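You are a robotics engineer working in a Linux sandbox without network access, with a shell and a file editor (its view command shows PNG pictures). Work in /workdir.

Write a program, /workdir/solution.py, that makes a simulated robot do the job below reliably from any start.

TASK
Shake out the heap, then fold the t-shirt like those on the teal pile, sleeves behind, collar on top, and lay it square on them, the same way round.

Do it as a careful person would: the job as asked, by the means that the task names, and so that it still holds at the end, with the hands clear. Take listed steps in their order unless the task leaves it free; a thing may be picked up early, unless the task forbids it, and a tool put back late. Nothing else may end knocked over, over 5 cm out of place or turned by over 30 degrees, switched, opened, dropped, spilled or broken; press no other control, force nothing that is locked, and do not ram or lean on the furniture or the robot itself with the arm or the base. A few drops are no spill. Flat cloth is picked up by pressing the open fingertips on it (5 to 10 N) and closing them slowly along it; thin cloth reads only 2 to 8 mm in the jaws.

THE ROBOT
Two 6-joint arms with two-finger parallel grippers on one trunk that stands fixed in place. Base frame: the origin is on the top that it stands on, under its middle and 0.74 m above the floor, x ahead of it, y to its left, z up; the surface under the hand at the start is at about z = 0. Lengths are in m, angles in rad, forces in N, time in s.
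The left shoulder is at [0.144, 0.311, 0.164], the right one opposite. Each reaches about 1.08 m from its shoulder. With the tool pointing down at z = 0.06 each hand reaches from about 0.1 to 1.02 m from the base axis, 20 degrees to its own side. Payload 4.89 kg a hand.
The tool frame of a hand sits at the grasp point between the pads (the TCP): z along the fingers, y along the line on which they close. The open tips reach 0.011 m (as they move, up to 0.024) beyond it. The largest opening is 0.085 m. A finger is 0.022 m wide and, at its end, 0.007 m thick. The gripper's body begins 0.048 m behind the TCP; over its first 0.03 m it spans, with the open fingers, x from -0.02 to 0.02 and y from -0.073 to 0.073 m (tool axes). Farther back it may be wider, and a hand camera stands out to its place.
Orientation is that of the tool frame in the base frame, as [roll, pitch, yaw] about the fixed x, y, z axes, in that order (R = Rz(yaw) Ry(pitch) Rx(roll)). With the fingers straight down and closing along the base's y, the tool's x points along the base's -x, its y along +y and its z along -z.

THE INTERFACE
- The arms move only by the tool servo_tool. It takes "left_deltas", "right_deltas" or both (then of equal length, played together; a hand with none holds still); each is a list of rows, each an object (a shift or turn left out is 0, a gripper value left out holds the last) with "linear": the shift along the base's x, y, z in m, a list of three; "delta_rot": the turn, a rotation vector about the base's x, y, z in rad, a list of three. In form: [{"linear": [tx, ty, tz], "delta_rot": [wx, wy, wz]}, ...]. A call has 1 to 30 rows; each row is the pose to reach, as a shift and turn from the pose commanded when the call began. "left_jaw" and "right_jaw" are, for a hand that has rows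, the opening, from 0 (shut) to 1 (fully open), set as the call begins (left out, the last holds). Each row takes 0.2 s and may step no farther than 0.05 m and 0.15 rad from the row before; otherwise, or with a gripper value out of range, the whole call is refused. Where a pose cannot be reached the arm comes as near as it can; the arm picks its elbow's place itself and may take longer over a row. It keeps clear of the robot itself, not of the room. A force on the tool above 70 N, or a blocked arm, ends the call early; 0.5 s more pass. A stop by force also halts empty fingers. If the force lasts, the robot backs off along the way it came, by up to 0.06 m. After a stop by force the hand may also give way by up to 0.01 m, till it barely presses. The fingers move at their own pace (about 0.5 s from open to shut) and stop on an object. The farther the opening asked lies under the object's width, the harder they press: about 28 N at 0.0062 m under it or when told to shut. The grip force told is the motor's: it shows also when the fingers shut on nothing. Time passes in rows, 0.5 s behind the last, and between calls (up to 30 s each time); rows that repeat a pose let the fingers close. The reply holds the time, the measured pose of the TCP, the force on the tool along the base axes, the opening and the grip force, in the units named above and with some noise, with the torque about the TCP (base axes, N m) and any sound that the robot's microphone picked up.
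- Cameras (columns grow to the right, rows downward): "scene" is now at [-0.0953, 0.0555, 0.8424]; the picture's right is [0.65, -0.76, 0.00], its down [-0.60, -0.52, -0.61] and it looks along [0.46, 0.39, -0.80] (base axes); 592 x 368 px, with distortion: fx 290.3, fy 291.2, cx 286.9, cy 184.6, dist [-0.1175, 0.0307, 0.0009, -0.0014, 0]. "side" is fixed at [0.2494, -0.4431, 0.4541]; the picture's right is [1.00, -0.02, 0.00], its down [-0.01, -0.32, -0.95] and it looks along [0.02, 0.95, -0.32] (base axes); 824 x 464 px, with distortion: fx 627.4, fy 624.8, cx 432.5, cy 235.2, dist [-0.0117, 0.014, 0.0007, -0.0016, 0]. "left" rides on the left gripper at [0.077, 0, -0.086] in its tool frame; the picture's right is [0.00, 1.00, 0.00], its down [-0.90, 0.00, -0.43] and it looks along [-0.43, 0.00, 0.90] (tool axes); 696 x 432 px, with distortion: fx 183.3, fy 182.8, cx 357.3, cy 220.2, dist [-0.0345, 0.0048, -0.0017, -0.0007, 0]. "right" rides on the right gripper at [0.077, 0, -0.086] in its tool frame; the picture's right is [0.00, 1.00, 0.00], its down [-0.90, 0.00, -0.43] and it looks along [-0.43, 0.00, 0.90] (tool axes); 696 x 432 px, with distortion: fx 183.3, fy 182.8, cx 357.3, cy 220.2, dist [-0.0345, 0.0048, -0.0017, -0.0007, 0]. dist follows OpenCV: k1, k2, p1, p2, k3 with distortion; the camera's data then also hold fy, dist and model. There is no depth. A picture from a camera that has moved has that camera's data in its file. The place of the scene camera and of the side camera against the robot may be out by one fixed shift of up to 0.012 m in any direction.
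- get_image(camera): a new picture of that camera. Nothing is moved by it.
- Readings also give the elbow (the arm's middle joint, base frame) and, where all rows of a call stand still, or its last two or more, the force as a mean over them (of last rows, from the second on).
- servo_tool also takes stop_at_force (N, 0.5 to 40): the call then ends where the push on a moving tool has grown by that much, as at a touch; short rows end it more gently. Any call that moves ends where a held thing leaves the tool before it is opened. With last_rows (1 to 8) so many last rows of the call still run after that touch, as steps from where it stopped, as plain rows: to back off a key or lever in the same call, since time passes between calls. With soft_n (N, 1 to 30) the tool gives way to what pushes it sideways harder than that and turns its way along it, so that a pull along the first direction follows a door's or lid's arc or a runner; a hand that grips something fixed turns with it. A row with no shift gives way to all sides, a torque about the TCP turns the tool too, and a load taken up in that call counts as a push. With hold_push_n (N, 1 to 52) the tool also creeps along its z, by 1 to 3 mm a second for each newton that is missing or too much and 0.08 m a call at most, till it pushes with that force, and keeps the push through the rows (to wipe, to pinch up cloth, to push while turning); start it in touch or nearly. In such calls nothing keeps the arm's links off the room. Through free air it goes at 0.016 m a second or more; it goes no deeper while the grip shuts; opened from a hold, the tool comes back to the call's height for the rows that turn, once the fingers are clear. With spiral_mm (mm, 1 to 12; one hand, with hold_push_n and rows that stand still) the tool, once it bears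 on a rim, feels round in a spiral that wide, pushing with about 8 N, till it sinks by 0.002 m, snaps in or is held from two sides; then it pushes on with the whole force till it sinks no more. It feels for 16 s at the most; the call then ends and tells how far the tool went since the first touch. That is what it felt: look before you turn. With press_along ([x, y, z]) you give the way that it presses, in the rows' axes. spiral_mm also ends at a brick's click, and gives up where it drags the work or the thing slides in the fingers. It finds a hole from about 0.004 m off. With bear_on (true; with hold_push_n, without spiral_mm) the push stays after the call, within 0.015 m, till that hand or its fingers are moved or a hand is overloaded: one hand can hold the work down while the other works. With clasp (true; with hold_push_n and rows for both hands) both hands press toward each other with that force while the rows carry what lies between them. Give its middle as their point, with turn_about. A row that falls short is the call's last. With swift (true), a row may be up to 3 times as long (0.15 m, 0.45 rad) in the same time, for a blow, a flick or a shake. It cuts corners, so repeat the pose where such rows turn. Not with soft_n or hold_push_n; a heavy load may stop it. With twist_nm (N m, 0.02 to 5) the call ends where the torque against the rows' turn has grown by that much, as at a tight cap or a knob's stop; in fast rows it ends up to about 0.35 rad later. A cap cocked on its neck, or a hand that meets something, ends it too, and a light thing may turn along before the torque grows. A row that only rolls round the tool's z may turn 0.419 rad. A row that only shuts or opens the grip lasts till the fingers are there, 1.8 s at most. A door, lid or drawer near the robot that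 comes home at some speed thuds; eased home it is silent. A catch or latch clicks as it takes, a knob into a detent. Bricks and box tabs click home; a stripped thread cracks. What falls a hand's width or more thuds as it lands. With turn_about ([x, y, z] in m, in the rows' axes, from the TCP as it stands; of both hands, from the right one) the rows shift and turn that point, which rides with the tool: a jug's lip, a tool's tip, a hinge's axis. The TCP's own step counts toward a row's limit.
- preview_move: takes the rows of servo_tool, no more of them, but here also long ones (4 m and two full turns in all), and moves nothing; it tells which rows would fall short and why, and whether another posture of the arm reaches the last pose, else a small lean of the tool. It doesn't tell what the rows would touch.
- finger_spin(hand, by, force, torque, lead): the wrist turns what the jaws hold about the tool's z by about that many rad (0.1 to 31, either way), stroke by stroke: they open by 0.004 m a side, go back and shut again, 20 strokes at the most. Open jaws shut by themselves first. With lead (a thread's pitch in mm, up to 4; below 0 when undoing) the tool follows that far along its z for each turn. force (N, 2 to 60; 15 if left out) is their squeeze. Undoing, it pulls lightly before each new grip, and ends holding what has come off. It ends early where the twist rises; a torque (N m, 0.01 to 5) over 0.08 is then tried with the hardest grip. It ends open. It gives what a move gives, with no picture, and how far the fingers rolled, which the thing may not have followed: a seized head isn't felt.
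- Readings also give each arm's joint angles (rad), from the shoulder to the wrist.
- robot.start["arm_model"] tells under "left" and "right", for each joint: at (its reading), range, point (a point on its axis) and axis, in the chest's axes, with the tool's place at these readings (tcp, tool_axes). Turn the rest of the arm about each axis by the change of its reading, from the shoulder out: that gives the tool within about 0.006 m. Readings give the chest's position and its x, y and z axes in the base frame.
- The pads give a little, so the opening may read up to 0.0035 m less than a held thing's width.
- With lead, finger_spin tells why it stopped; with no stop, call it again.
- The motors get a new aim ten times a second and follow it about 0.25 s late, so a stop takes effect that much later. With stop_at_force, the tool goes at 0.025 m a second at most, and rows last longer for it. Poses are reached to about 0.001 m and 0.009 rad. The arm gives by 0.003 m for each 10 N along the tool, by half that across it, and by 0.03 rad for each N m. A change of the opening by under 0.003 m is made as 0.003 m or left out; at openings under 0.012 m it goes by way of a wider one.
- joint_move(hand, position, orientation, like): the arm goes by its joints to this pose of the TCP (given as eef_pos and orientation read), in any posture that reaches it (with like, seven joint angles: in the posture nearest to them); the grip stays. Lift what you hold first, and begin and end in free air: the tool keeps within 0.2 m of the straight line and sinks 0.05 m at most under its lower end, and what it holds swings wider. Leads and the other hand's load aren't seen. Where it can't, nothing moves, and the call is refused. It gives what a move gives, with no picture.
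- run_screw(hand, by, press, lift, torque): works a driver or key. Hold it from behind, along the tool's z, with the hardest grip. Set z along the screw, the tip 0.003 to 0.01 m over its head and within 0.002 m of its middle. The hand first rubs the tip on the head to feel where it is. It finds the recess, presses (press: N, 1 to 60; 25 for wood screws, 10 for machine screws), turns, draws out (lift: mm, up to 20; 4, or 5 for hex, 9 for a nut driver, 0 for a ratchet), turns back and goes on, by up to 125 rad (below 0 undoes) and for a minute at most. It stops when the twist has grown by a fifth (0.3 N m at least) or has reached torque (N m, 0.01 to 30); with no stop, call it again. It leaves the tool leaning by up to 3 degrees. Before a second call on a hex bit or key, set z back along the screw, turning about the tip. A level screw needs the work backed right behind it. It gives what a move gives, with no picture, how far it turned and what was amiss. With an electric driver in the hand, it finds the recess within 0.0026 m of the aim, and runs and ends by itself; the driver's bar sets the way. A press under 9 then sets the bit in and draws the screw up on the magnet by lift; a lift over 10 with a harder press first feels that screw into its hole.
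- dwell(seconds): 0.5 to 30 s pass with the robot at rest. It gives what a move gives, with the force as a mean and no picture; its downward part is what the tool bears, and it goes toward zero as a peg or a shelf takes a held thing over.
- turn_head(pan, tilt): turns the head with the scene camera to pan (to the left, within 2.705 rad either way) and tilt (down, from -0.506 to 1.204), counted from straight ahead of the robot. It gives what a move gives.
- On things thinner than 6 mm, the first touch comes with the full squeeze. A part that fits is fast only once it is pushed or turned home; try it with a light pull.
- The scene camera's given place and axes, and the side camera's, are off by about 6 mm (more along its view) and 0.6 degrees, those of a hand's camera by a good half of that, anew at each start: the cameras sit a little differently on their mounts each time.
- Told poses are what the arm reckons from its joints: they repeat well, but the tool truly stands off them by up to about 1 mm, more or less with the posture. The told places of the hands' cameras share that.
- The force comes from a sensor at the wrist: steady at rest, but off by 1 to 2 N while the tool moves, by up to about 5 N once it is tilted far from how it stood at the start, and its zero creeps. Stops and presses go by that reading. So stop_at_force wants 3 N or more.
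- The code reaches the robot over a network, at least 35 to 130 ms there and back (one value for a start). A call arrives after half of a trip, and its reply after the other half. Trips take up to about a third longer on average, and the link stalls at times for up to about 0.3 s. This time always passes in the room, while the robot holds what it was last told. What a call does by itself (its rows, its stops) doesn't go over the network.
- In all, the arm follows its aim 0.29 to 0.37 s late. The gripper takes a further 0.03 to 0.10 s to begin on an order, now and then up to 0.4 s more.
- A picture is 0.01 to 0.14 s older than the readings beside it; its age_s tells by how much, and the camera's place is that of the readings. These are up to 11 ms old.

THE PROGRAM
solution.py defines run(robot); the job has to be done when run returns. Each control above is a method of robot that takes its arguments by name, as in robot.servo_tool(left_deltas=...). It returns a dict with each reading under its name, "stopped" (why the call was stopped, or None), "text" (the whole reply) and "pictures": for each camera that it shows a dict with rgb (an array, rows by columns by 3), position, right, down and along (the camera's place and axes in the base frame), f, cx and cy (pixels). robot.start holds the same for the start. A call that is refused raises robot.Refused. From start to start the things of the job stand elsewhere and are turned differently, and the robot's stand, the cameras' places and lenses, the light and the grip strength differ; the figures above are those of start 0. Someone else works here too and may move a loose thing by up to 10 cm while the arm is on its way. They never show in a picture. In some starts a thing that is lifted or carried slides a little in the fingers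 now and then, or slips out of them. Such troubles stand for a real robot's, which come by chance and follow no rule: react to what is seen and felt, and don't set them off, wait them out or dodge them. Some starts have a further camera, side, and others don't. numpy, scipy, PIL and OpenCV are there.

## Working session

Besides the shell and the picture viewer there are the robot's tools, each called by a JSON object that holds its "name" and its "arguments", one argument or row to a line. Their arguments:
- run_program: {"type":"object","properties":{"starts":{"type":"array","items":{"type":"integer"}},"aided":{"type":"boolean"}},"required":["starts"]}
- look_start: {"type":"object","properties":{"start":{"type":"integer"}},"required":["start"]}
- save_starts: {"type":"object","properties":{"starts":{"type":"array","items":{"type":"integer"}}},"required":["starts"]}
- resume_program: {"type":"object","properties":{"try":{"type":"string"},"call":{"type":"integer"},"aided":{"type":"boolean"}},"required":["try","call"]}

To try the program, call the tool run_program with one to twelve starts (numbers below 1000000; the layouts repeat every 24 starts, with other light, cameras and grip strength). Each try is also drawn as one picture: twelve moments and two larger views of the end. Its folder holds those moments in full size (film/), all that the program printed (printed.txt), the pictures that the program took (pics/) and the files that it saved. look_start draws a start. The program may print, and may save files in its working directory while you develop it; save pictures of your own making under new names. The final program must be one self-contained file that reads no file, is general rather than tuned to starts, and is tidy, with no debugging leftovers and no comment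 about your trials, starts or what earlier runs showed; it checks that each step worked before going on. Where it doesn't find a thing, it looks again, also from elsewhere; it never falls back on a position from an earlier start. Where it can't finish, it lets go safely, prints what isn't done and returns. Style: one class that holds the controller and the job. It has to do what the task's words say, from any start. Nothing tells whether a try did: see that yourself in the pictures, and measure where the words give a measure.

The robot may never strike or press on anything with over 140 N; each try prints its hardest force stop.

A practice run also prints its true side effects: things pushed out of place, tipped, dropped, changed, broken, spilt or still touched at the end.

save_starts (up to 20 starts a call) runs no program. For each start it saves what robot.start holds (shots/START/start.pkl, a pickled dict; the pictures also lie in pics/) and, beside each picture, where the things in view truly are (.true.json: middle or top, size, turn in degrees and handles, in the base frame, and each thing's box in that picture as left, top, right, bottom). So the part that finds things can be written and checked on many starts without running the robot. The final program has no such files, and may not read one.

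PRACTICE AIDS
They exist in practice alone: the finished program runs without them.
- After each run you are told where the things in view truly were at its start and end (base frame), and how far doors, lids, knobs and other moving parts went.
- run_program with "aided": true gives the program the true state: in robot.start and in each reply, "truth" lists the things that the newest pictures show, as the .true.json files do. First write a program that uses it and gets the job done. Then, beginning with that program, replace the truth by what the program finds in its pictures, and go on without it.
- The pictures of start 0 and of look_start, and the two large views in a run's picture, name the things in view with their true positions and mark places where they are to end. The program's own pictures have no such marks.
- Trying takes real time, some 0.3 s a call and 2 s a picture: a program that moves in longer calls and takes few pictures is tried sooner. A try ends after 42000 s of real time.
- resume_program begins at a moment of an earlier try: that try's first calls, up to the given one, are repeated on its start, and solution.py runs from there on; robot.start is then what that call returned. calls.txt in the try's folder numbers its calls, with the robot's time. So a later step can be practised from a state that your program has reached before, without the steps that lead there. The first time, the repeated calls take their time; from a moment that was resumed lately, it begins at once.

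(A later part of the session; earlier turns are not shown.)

View /workdir/view/a.png

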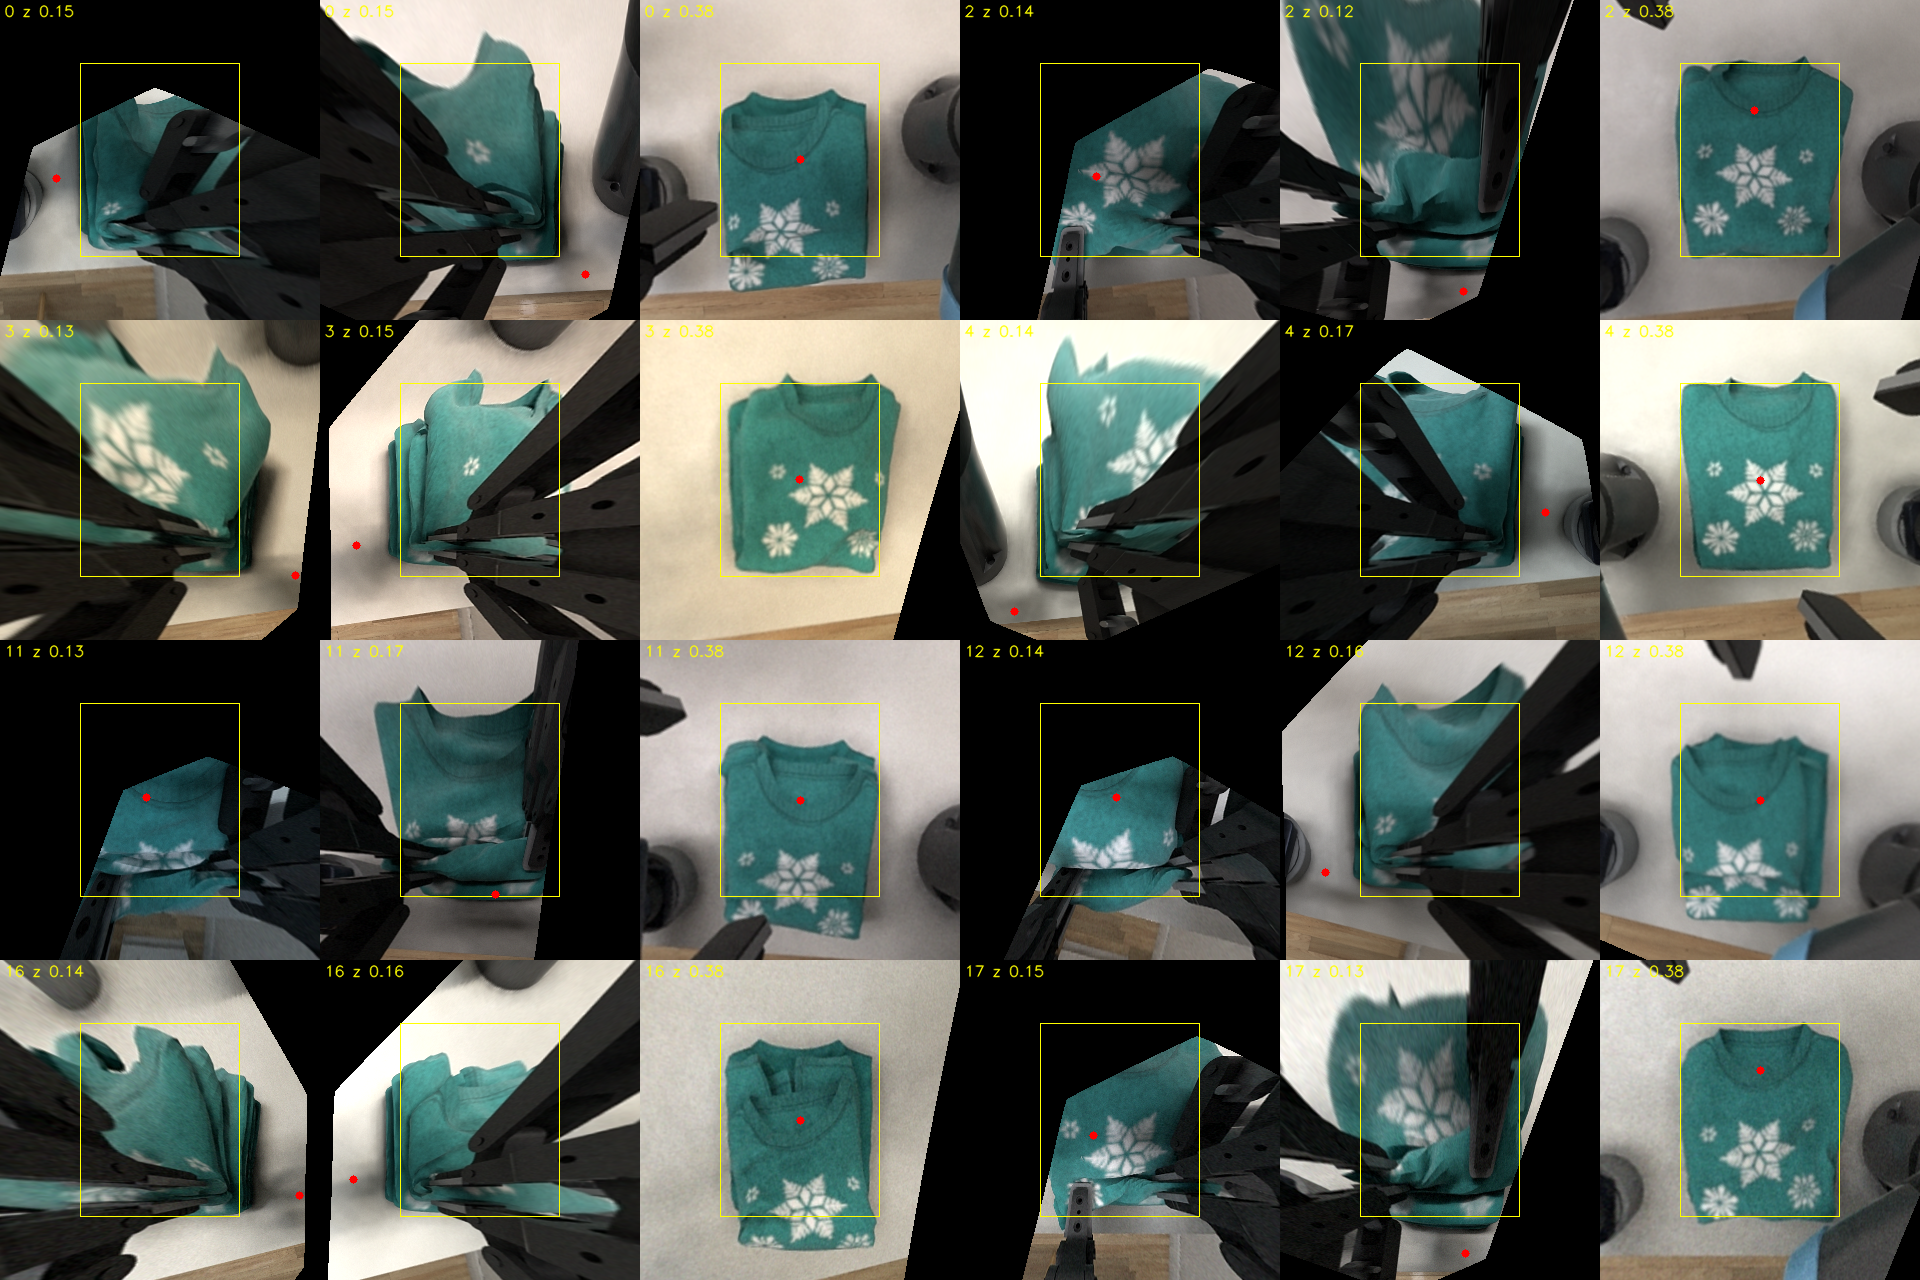

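```bash
cd /workdir && ls && wc -l src/*.py && cat src/a_model.py src/b_see.py
```

```text
old
pics
runs
shots
solution.py
src
start0
tools
view
  181 src/a_model.py
  289 src/b_see.py
  181 src/c_move.py
  275 src/d_plan.py
  173 src/e_job.py
   66 src/z_dev.py
    7 src/zz_var.py
 1172 total
"""Shakes out a t-shirt, folds it like those on the pile and lays it square on them."""
from contextlib import suppress

import cv2
import numpy as np
from scipy import ndimage
from scipy.spatial.transform import Rotation

HANDS = ("left", "right")
OTHER = {"left": "right", "right": "left"}
SIDE = {"left": 1.0, "right": -1.0}
SHOULDER = np.array([0.06, 0.42, 0.164])    # where the left arm's first two axes meet
TIP = 0.024                                 # from the TCP to the shut fingertips
HOVER = np.array([0, 0, 0.085, 0, 0, 0])    # from a pinch to the pose that it is approached from
CELL = 0.002                                # grid of the plan views
WIDTH = 0.315                               # the shirt's body lying flat
CUFF_SPAN = (0.30, 0.39)                    # between two pinches on its cuffs: surely slack, and about taut
INSET = 0.019                               # from an edge of the cloth to its pinch
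TOUCH = -0.002                              # height of the tips' pose where open fingers bear on cloth
FOOTINGS = (((0.06, 0.42), 0.075), ((0.06, -0.42), 0.075), ((0.0, 0.0), 0.06))  # the robot on the table
BEND = np.array([0.012, 0.005])             # cloth that a side fold takes up at the sleeve and at the hem
DRAG = np.array([0.017, 0.022])             # how far shutting fingers draw the shirt toward them there

# Half of the flat shirt's outline, as (distance from the collar, distance from the centre line).
PATTERN = np.array([(0.008, 0), (0, 0.047), (0.115, 0.255), (0.185, 0.205), (0.175, 0.157), (0.44, 0.157), (0.44, 0)])

# Ways up and down for hanging cloth, as (distance along the way, height).
LIFT_BY_HEM = ((0, TOUCH), (0.05, 0.16), (0.11, 0.33), (0.15, 0.49))
LIFT_BY_FOLD = ((0, TOUCH), (0.035, 0.08), (0.1, 0.16), (0.17, 0.24), (0.18, 0.31))
LAY_BY_CUFFS = ((-0.34, 0.40), (-0.34, 0.40), (-0.34, 0.29), (-0.22, 0.17), (-0.11, 0.105), (0, 0.04))
LAY_BY_HEM = ((-0.47, 0.49), (-0.47, 0.43), (-0.33, 0.27), (-0.235, 0.185), (-0.14, 0.10), (-0.04, 0.03), (0, 0.012))
LAY_BY_FOLD = ((-0.215, 0.27), (-0.21, 0.205), (-0.16, 0.15), (-0.095, 0.09), (-0.04, 0.045), (0, 0.018))

V = {"carry": "fold", "strip": 0.16, "half": 0.055}


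class ShirtFolder:
    """A hand's pose is [x, y, z, yaw, lean_x, lean_y]: the place of its fingertips, its turn
    about the vertical, and the direction and angle in which the wrist leans over."""

    def __init__(self, robot):
        self.robot = robot
        self.state = robot.start
        self.table = None
        self.pile = None
        self.paths = None
        self.busy = ()

    # ---------------------------------------------------------------- geometry

    @staticmethod
    def unit(angle):
        return np.stack([np.cos(angle), np.sin(angle)], -1)

    @staticmethod
    def angle(vector):
        return np.arctan2(vector[..., 1], vector[..., 0])

    @staticmethod
    def wrap(angle):
        return (angle + np.pi) % (2 * np.pi) - np.pi

    def axes(self, heading):
        """Rows: the direction of a heading and the direction to its left."""
        return np.stack([self.unit(heading), self.unit(heading + np.pi / 2)], -2)

    @staticmethod
    def to_segment(points, a, b):
        a, d = np.asarray(a, float), np.subtract(b, a)
        t = np.clip(((points - a) * d).sum(-1) / (d * d).sum(-1), 0, 1)
        return np.linalg.norm(points - a - t[..., None] * d, axis=-1)

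    def to_box(self, points, box):
        """Distance in plan from a box (centre, heading, size); negative inside."""
        d = np.abs((points[..., :2] - box["centre"]) @ self.axes(box["heading"]).T) - box["size"] / 2
        return np.linalg.norm(np.maximum(d, 0), axis=-1) + np.minimum(d.max(-1), 0)

    # ---------------------------------------------------------------- model of the robot

    @staticmethod
    def frame(poses):
        """TCP and tool axes (as columns) of poses."""
        flat = poses.reshape(-1, 6)
        c, s, o = np.cos(flat[:, 3]), np.sin(flat[:, 3]), np.zeros(len(flat))
        upright = np.stack([-c, -s, o, -s, c, o, o, o, o - 1], -1).reshape(-1, 3, 3)
        lean = Rotation.from_rotvec(np.stack([-flat[:, 5], flat[:, 4], o], -1)).as_matrix()
        rot = (lean @ upright).reshape(poses.shape[:-1] + (3, 3))
        return poses[..., :3] - TIP * rot[..., 2], rot

    def pose(self, hand):
        rot = Rotation.from_euler("xyz", self.state[hand + "_orientation"]).as_matrix()
        up = -rot[:, 2]
        lean = up[:2] / np.sinc(np.arccos(min(up[2], 1.0)) / np.pi)
        upright = Rotation.from_rotvec([lean[1], -lean[0], 0]).as_matrix() @ rot
        joints = self.state[hand + "_joint angles"]
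        near = SIDE[hand] * (joints[-1] - joints[0])
        yaw = near + self.wrap(self.angle(-upright[:2, 0]) - near)
        return np.r_[self.state[hand + "_eef_pos"] + TIP * rot[:, 2], yaw, lean]

    RADII = np.array([0.062] * 2 + [0.05] * 4 + [0.062] * 3 + [0.042] * 4 + [0.045] * 8
                     + [0.032, 0.032, 0.028, 0.028, 0.025, 0.02, 0.02], "f4")

    def arm(self, hand, poses):
        """Joint angles, the wrist's distance from the base axis, and spheres that fill the arm:
        0-1 shoulder, 2-5 upper arm, 6-8 elbow, 9-12 forearm, 13-16 wrist, 17-27 hand."""
        mirror = np.array([1, SIDE[hand], 1])
        tcp, rot = self.frame(poses)
        tcp, x, y, z = tcp * mirror, rot[..., 0] * mirror, rot[..., 1] * mirror * SIDE[hand], rot[..., 2] * mirror
        wrist = tcp - 0.242 * z
        radius = np.linalg.norm((wrist - SHOULDER)[..., :2], axis=-1)
        azimuth = self.angle(wrist - SHOULDER) + np.arcsin(np.minimum(0.134 / radius, 1))
        u = np.stack([np.cos(azimuth), np.sin(azimuth), 0 * azimuth], -1)
        v = np.stack([-u[..., 1], u[..., 0], u[..., 2]], -1)
        a = np.cross(z, v)
        a /= np.maximum(np.linalg.norm(a, axis=-1, keepdims=True), 1e-6)
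        joint = wrist - 0.1 * a
        out, rise = ((joint - SHOULDER) * u).sum(-1), joint[..., 2] - SHOULDER[2]
        stretch = np.hypot(out, rise)
        q3 = np.arccos(np.clip((stretch ** 2 - 0.425 ** 2 - 0.392 ** 2) / (2 * 0.425 * 0.392), -1, 1))
        q2 = np.arctan2(out, rise) - np.arctan2(0.392 * np.sin(q3), 0.425 + 0.392 * np.cos(q3))
        q5 = np.arccos(np.clip((z * v).sum(-1), -1, 1))
        near = SIDE[hand] * poses[..., 3] - azimuth
        q6 = near + self.wrap(np.arctan2(-(a * y).sum(-1), -(a * x).sum(-1)) - near)
        upper = 0.425 * (np.sin(q2)[..., None] * u + np.cos(q2)[..., None] * [0, 0, 1])
        elbow, knuckle = SHOULDER + upper, joint + 0.134 * v
        spheres = [SHOULDER - k * v for k in (0.08, 0.145)]
        spheres += [SHOULDER + k * upper - 0.138 * v for k in (0.2, 0.4, 0.6, 0.8)]
        spheres += [elbow - k * v for k in (0.145, 0.08, 0.02)]
        spheres += [elbow + k * (knuckle - elbow) - 0.007 * v for k in (0.2, 0.4, 0.6, 0.8)]
        spheres += [knuckle - k * v for k in (-0.01, 0.06)] + [joint + k * a for k in (-0.015, 0.045)]
        spheres += [tcp - k * z for k in (0.255, 0.2, 0.15, 0.105)]
        spheres += [tcp - 0.07 * z + k * y for k in (-0.035, 0.035)]
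        spheres += [tcp - 0.097 * z + 0.078 * x + k * y for k in (-0.012, 0.012)] + [tcp - 0.1 * z - 0.05 * x]
        spheres += [tcp - 0.025 * z + k * y for k in (-0.04, 0.04)]
        joints = {"q1": -azimuth, "q2": q2, "q3": q3, "q5": q5, "q6": q6, "radius": radius, "stretch": stretch}
        return joints, np.stack(spheres, -2) * mirror

    def gap(self, first, a, second, b):
        """Least gap between the spheres a of one set and the spheres b of another."""
        p, q = first[..., a, :], second[..., b, :]
        square = (p * p).sum(-1)[..., :, None] + (q * q).sum(-1)[..., None, :] - 2 * p @ np.swapaxes(q, -1, -2)
        return (np.sqrt(np.maximum(square, 0)) - self.RADII[a, None] - self.RADII[b]).min((-1, -2))

    def slack(self, hand, poses):
        """How far poses keep from the arm's limits, the robot's body and the room; and the spheres."""
        q, s = self.arm(hand, poses)
        r, part = self.RADII, np.s_
        base = np.array([[0.06, 0.42 * SIDE[hand], 0], [0.06, 0.42 * SIDE[hand], 0.17]])
        limits = [0.2 * (2.9 - abs(q["q1"])), 0.2 * (q["q2"] + 1.55), 0.2 * (2.76 - q["q3"]),
                  0.1 * (1.3 - abs(q["q5"] - np.pi / 2)), 0.2 * (3.0 - abs(q["q6"])),
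                  q["radius"] - 0.16, 0.812 - q["stretch"],
                  (self.to_segment(s[..., 13:, :], *base) - r[13:]).min(-1) - 0.105,
                  self.gap(s, part[17:], s, part[:2]) - 0.025, self.gap(s, part[17:], s, part[2:6]) - 0.07,
                  self.gap(s, part[13:17], s, part[:6]) - 0.034,
                  (self.to_segment(s, [0.008, 0, 0], [-0.17, 0, 0.83]) - r).min(-1) - 0.035,
                  (self.to_segment(s[..., 13:, :], [-0.03, 0, 0.06], [0.03, 0, 0.06]) - r[13:]).min(-1) - 0.045,
                  (s[..., 9:26, 2] - r[9:26]).min(-1) + 0.003]
        hanging = s[..., :9, :] - poses[..., None, :3]
        hanging[..., 2] = np.maximum(hanging[..., 2], 0)
        limits.append((np.linalg.norm(hanging, axis=-1) - r[:9]).min(-1) - 0.03)
        if self.table:
            for normal, offset, wall in self.table:
                beyond = s[..., :2] @ normal + r - offset
                room = -0.015 - beyond if wall else np.maximum(0.18 - beyond, s[..., 2] - r - 0.33)
                limits.append(room[..., 6:].min(-1))
        if self.pile:
            over = s[..., 13:26, 2] - self.pile["top"]
            beside = np.maximum(self.to_box(s[..., 13:26, :], self.pile), 0)
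            limits.append((np.hypot(beside, np.maximum(over, 0)) - r[13:26]).min(-1) - 0.005)
            limits.append(np.maximum(self.to_box(poses, self.pile) - 0.04, 5 * (poses[..., 2] - self.pile["top"]) + 0.04))
        return np.min(limits, 0), s

    def apart(self, first, second):
        """The same for the two arms against each other."""
        return np.min([self.gap(first, np.s_[:21], second, np.s_[:]) - 0.034, self.gap(first, np.s_[21:], second, np.s_[:21]) - 0.034,
                       2 * self.gap(first, np.s_[21:], second, np.s_[21:]) - 0.016], 0)

    @staticmethod
    def strain(slack):
        """Cost of a slack: small in the last 2.5 cm, steep beyond the limit."""
        return 0.5 * np.clip(1 - slack / 0.025, 0, 1) ** 2 + np.where(slack < 0, 3 - 400 * slack, 0)

    # ---------------------------------------------------------------- pictures

    @staticmethod
    def project(picture, points):
        """Pixel of each point, and whether it lies in the picture."""
        d = points - picture["position"]
        depth = d @ picture["along"]
        x, y = (d @ picture[k] / np.maximum(depth, 1e-3) for k in ("right", "down"))
        k1, k2, p1, p2, k3 = picture.get("dist", np.zeros(5))
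        r2 = x * x + y * y
        radial = 1 + r2 * (k1 + r2 * (k2 + r2 * k3))
        u = picture["f"] * (x * radial + 2 * p1 * x * y + p2 * (r2 + 2 * x * x)) + picture["cx"]
        v = picture.get("fy", picture["f"]) * (y * radial + p1 * (r2 + 2 * y * y) + 2 * p2 * x * y) + picture["cy"]
        rows, columns = picture["rgb"].shape[:2]
        inside = (depth > 0.01) & (r2 < 6) & (u > 1) & (u < columns - 2) & (v > 1) & (v < rows - 2)
        return np.where(inside, u, -1).astype("f4"), np.where(inside, v, -1).astype("f4"), inside

    def hidden(self, eye, points, spheres, radii):
        """Whether a sphere stands between the eye (..., 3) and each of the points (n, 3)."""
        rays = points - eye[..., None, :]
        rays /= np.linalg.norm(rays, axis=-1, keepdims=True)
        centres = spheres - eye[..., None, :]
        tangent = np.sqrt(np.maximum((centres ** 2).sum(-1) - radii ** 2, 1e-6))
        return (rays @ np.swapaxes(centres, -1, -2) > tangent[..., None, :]).any(-1)

    def screens(self, hand, poses, own_camera):
        """Spheres and radii of an arm as far as it can block a view."""
        spheres, radii = self.arm(hand, poses)[1], self.RADII + 0.012
        radii[2:6] += 0.008
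        tcp, rot = self.frame(poses)
        fingers = [tcp + z * rot[..., 2] + y * rot[..., 1] for z in (-0.02, -0.005, 0.008) for y in (-0.048, 0.048)]
        base = [tcp * 0 + [0.06, 0.42 * SIDE[hand], z] for z in (0.02, 0.1, 0.17)]
        keep = np.r_[:23] if own_camera else np.r_[:28]
        if own_camera:
            radii[19:23] = 0.04, 0.04, 0.028, 0.028
        return (np.concatenate([spheres[..., keep, :], np.stack(fingers + base, -2)], -2),
                np.r_[radii[keep], [0.016] * 6, [0.08] * 3])

    def picture(self, camera):
        picture = dict(self.robot.get_image(camera=camera)["pictures"][camera])
        for key in ("position", "right", "down", "along"):
            picture[key] = np.asarray(picture[key], float)
        parts = [self.screens(hand, self.pose(hand), hand == camera) for hand in HANDS]
        pole = np.linspace([0.03, 0, 0.03], [-0.09, 0, 0.45], 9)
        picture["screens"] = (np.concatenate([parts[0][0], parts[1][0], pole]),
                              np.r_[parts[0][1], parts[1][1], [0.05] * 9])
        return picture

    def plan_view(self, picture, centre, reach, z=0.004, cell=CELL):
        """The picture redrawn on a level grid: its points, their colours, and which are in sight."""
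        steps = np.arange(-reach, reach, cell)
        grid = np.stack(np.meshgrid(centre[0] + steps, centre[1] + steps, indexing="ij"), -1)
        points = np.concatenate([grid, np.full(grid.shape[:2] + (1,), z)], -1)
        u, v, inside = self.project(picture, points)
        colours = cv2.remap(picture["rgb"].astype("f4"), u, v, cv2.INTER_LINEAR)
        coarse = points[::3, ::3]
        blocked = self.hidden(picture["position"], coarse.reshape(-1, 3), *picture["screens"])
        blocked = np.kron(blocked.reshape(coarse.shape[:2]), np.ones((3, 3), bool))[:len(steps), :len(steps)]
        return grid, colours, inside & ~blocked

    @staticmethod
    def balanced(colours, seen):
        """Colours divided by that of the bare table, which is the commonest pale one."""
        sample = colours[seen]
        pale = sample[(np.ptp(sample, axis=1) < 0.3 * sample.max(1)) & (sample[:, 0] > 0.6 * sample[:, 0].mean())]
        return colours / np.maximum(np.median(pale, 0), 1) if len(pale) else colours / 128

    def teal(self, colours, seen):
        red, green, blue = np.moveaxis(cv2.GaussianBlur(self.balanced(colours, seen), (0, 0), 0.7), -1, 0)
        sure = seen & (green - red > 0.16 * (green + red) + 0.02) & (blue < 1.17 * green)
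        if not sure.any():
            return sure
        fringe = seen & ndimage.binary_dilation(sure, iterations=2)
        return sure | (fringe & (green - red > 0.5 * np.median((green - red)[sure])))

    def find_table(self, pictures):
        """The table's four sides as (outward normal, offset, whether a wall stands on it)."""
        places, slopes, tints = [], [], []
        for picture in pictures:
            grid, colours, seen = self.plan_view(picture, (0.3, 0), 1.2, 0, 0.005)
            logs = cv2.GaussianBlur(np.log(self.balanced(colours, seen) + 0.06), (0, 0), 1.0)
            near_cloth = ndimage.binary_dilation(self.teal(colours, seen), iterations=9)
            seen = ndimage.binary_erosion(seen, iterations=5) & ~near_cloth
            slope = np.stack(np.gradient(logs, axis=(0, 1)), -1)
            places.append(grid[seen])
            slopes.append((slope / (np.linalg.norm(slope, axis=(-1, -2), keepdims=True) + 0.01))[seen])
            tints.append((logs[..., 0] - logs[..., 2])[seen])
        places, slopes, tints = (np.concatenate(x) for x in (places, slopes, tints))

        def edges(heading, keep):
            """Strength of long straight edges square to a heading, by offset in 5 mm steps."""
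            bins = np.round(places[keep] @ self.unit(heading) / 0.005).astype(int) + 400
            across = slopes[keep] @ self.unit(heading)
            mean = np.array([np.bincount(bins, across[:, k], 800) for k in range(3)])
            mean /= np.bincount(bins, minlength=800) + 40
            return np.linalg.norm(mean - ndimage.median_filter(mean, (1, 15)), axis=0)

        def squareness(heading):
            return sum((edges(heading + k * np.pi / 2, np.s_[::3]) ** 2).sum() for k in (0, 1))

        def abreast(k):
            return np.all([places @ normals[k - j] < max(offsets[k - j], 0.2) for j in (1, 3)], 0)

        heading = max(np.radians(np.arange(0, 90, 1.5)), key=squareness)
        heading = max(heading + np.radians(np.arange(-1, 1.1, 0.25)), key=squareness)
        normals = [self.unit(heading + k * np.pi / 2) for k in range(4)]
        offsets = np.full(4, 0.5)
        for k in list(range(4)) * 2:
            strength = edges(heading + k * np.pi / 2, abreast(k))[410:]
            peaks = (strength > max(0.2, 0.45 * strength.max())) & (strength == ndimage.maximum_filter(strength, 5))
            offsets[k] = 0.05 + 0.005 * peaks.argmax() if peaks.any() else 1.0
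        sides = []
        for k in range(4):
            beyond = abreast(k) & (abs(places @ normals[k] - offsets[k] - 0.14) < 0.11)
            open_side = beyond.sum() > 200 and np.mean(tints[beyond] > 0.2) > 0.35
            sides.append((normals[k], offsets[k], not open_side))
        return sides

    def on_table(self, points):
        """How far points lie inside the table's edges."""
        return np.min([offset - points[..., :2] @ normal for normal, offset, _ in self.table], 0)

    def blobs(self, grid, mask, least):
        """The patches of a mask that cover at least that area, largest first."""
        labels, count = ndimage.label(mask)
        areas = np.bincount(labels.ravel())[1:] * (grid[1, 0, 0] - grid[0, 0, 0]) ** 2
        return [labels == k + 1 for k in np.argsort(-areas) if areas[k] >= least]

    @staticmethod
    def hull(mask):
        corners = cv2.convexHull(cv2.findNonZero(mask.astype("u1")))
        return cv2.fillConvexPoly(np.zeros(mask.shape, "u1"), corners, 1) > 0

    def box_round(self, points, heading=None):
        """The least box round points, its heading the one nearest to the given one."""
        found = np.radians(cv2.minAreaRect((points * 1000).astype("f4"))[2])
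        if heading is not None:
            found = heading + self.wrap(4 * (found - heading)) / 4
        local = points @ self.axes(found).T
        low, high = local.min(0), local.max(0)
        return {"centre": (low + high) / 2 @ self.axes(found), "heading": found, "size": high - low + CELL}

    def find_things(self, pictures):
        """Rough places of the pile, which is square and shows its print, and of the heap."""
        votes, looks = 0, 0
        for picture in pictures:
            grid, colours, seen = self.plan_view(picture, (0.3, 0), 1.1, 0.03, 0.005)
            votes, looks = votes + self.teal(colours, seen), looks + seen
        cloth = ndimage.binary_closing((votes > 0.45 * looks) & (self.on_table(grid) > -0.02))
        found = []
        for blob in self.blobs(grid, cloth, 0.003):
            filled = ndimage.binary_fill_holes(blob)
            box = self.box_round(grid[filled])
            likeness = filled.sum() * 0.005 ** 2 / box["size"].prod() + 2 * (1 - blob.sum() / filled.sum())
            found.append((likeness - 4 * abs(box["size"] - 0.21).max(), box["centre"]))
        found.sort(key=lambda item: -item[0])
        return [centre for _, centre in found]

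    def measure_pile(self, picture, centre, top):
        """The pile as a box that heads toward its collar, which lies away from the print."""
        grid, colours, seen = self.plan_view(picture, centre, 0.26, top - 0.005)
        cloth = ndimage.binary_opening(self.teal(colours, seen), iterations=2)
        blobs = self.blobs(grid, cloth, 0.015)
        if not blobs:
            return None
        blob = min(blobs, key=lambda b: np.linalg.norm(grid[b].mean(0) - centre))
        whole = self.hull(blob)
        box = self.box_round(grid[whole])
        printed = ndimage.binary_erosion(whole, iterations=8) & seen & ~cloth
        if printed.sum() < 100 or box["size"].max() > 0.3 or (ndimage.binary_dilation(whole) & ~seen).sum() > 400:
            return None
        away = box["centre"] - grid[printed].mean(0)
        return dict(self.box_round(grid[whole], self.angle(away)), top=top)

    def height_of(self, first, second, centre):
        """The height at which two pictures of a patterned top agree best."""
        def likeness(z):
            (_, a, seen_a), (_, b, seen_b) = (self.plan_view(p, centre, 0.07, z) for p in (first, second))
            both = seen_a & seen_b
            return np.corrcoef(a[both][:, 0], b[both][:, 0])[0, 1] if both.sum() > 500 else -1
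        return max(np.arange(0.01, 0.13, 0.002), key=likeness)

    def outline(self, picture, centre, reach, z=0.004):
        """The shirt in a picture: its points, how deep each lies within it, and how much print shows."""
        grid, colours, seen = self.plan_view(picture, centre, reach, z)
        seen &= self.on_table(grid) > -0.05
        cloth = self.teal(colours, seen)
        if self.pile:
            eye = picture["position"]
            for level in np.linspace(0, self.pile["top"], 4):
                cloth &= self.to_box(eye[:2] + (grid - eye[:2]) * (eye[2] - level) / (eye[2] - z), self.pile) > 0.008
        blobs = self.blobs(grid, ndimage.binary_opening(cloth), 0.01)
        if not blobs:
            return None
        bridged = cv2.morphologyEx(blobs[0].astype("u1"), cv2.MORPH_CLOSE, cv2.getStructuringElement(cv2.MORPH_ELLIPSE, (13, 13)))
        whole = ndimage.binary_fill_holes(bridged)
        printed = whole & seen & ~cloth
        seen[[0, -1]], seen[:, [0, -1]] = False, False
        return {"points": grid[whole], "depth": ndimage.distance_transform_edt(whole)[whole] * CELL - CELL / 2,
                "print": printed.sum() * CELL ** 2, "cut": (ndimage.binary_dilation(whole) & ~seen).sum() * CELL}

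    def outermost(self, shape, heading, inset=INSET):
        """The point farthest toward a heading that lies that far within the outline."""
        inner = shape["points"][shape["depth"] >= inset - CELL / 4]
        reach = inner @ self.unit(heading)
        return inner[reach > reach.max() - 0.0015].mean(0)

    def find_cuffs(self, shape):
        """The two right-angled corners that lie farthest apart, each as its pinch and outward heading."""
        points, rim = shape["points"][shape["depth"] < 0.03], shape["points"][shape["depth"] < CELL]
        distance = np.linalg.norm(rim[:, None] - points, axis=-1)
        small, large = ((distance < r).sum(1) * CELL ** 2 / (np.pi * r * r) for r in (0.013, 0.026))
        blunt = np.maximum(large - 0.31, 0) + np.maximum(large - small + 0.02, 0)
        score = np.linalg.norm(rim[:, None] - rim, axis=-1) - 0.12 * (blunt[:, None] + blunt)
        cuffs = []
        for k in np.unravel_index(score.argmax(), score.shape):
            heading = self.angle(rim[k] - points[distance[k] < 0.026].mean(0))
            cuffs.append((rim[k] - 0.024 * self.unit(heading), heading))
        return cuffs

    def find_hem(self, shape, expected):
        """The end of an outline that is most like the lower body: its heading, and how like, up to 1."""
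        def likeness(heading):
            local = shape["points"] @ self.axes(heading).T
            band = local[local[:, 0] > np.percentile(local[:, 0], 99) - 0.14, 1]
            inside = abs(band - np.median(band)) < WIDTH / 2
            return inside.sum() / (0.143 * WIDTH / CELL ** 2 + (~inside).sum())
        headings = np.arange(-np.pi, np.pi, 0.04)
        scores = np.array([likeness(heading) for heading in headings])
        peaks = scores == ndimage.maximum_filter1d(scores, 15, mode="wrap")
        best = np.where(peaks, scores + 0.1 * np.cos(headings - expected), -1).argmax()
        return headings[best], scores[best]

    def centre_line(self, shape, heading):
        """The flat shirt's middle, heading and length, from its side edges and the points of its collar."""
        for _ in range(2):
            local = shape["points"] @ self.axes(heading).T
            stations = np.percentile(local[:, 0], 99) - np.arange(0.05, 0.17, 0.02)
            edges = np.array([np.percentile(local[abs(local[:, 0] - s) < 0.005, 1], (0, 100)) for s in stations])
            lower = np.array([stations.mean(), np.median(edges.mean(1))]) @ self.axes(heading)
            heading += np.polyfit(stations, edges.mean(1), 1)[0]
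        local = (shape["points"] - lower) @ self.axes(heading).T
        tips = [local[np.where(abs(local[:, 1] - sign * 0.05) < 0.04, 0.2 * sign * local[:, 1] - local[:, 0], -1).argmax()]
                for sign in (1, -1)]
        neck = lower + np.mean(tips, 0) @ self.axes(heading)
        length = np.percentile(local[:, 0], 99.5) - np.mean(tips, 0)[0]
        heading = self.angle(lower - neck)
        return neck + length / 2 * self.unit(heading), heading, length

    def flatness(self, shape, neck, heading):
        """The area that an outline lacks of the flat shirt's trunk or has beyond the shirt, and its shorter sleeve's reach."""
        local = (shape["points"] - neck) @ self.axes(heading).T
        cells = np.clip(np.round(local / CELL).astype(int) + 200, 0, 499)
        found, pattern = np.zeros((2, 500, 500), "u1")
        found[cells[:, 0], cells[:, 1]] = 1
        for sign in (1, -1):
            cv2.fillPoly(pattern, [np.round(PATTERN * [1, sign] / CELL + 200).astype("i4")[:, ::-1]], 1)
        trunk = pattern & (abs(np.arange(500) - 200) * CELL < WIDTH / 2)
        lacking = ndimage.binary_erosion(trunk, iterations=8) & ~ndimage.binary_dilation(found)
        beyond = found & ~ndimage.binary_dilation(pattern, iterations=10)
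        return (lacking.sum() + beyond.sum()) * CELL ** 2, min(local[:, 1].max(), -local[:, 1].min())

    def find_end(self, shape, strip, sign):
        """Two pinches side by side at an end of the folded strip."""
        axes = self.axes(strip["heading"])
        local = (shape["points"] - strip["centre"]) @ axes.T * [sign, 1]
        level = local[abs(local[:, 0] - local[:, 0].max() + 0.06) < 0.008, 1]
        sides = (level.max() + level.min()) / 2 + np.array([1, -1]) * (np.ptp(level) / 2 - 0.025)
        along = min(local[abs(local[:, 1] - side) < 0.003, 0].max() for side in sides) - INSET
        return strip["centre"] + np.c_[[sign * along] * 2, sides] @ axes

    def fold_edge(self, shape, middle, heading, stations):
        """How far the left edge of a shape lies from a centre line, at stations along that line."""
        local = (shape["points"] - middle) @ self.axes(heading).T
        along = np.linspace(local[:, 0].min() + 0.08, local[:, 0].max() - 0.06, 12)
        edge = [local[abs(local[:, 0] - s) < 0.005, 1].max() for s in along]
        return np.polyval(np.polyfit(along, edge, 1), stations)

    def measure_packet(self, shape, heading):
        """The middle of the halved shirt's fold, the heading from there to its collar, its length and its width."""
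        for _ in range(2):
            local = shape["points"] @ self.axes(heading).T
            near = local[abs(local[:, 0] - local[:, 0].min() - 0.05) < 0.02, 1]
            across = np.linspace(near.min() + 0.025, near.max() - 0.025, 9)
            slope, offset = np.polyfit(across, [local[abs(local[:, 1] - s) < 0.004, 0].min() for s in across], 1)
            fold = np.array([offset + slope * across[4], across[4]]) @ self.axes(heading)
            heading -= slope
        return fold, heading, ((shape["points"] - fold) @ self.unit(heading)).max(), np.ptp(near)
```

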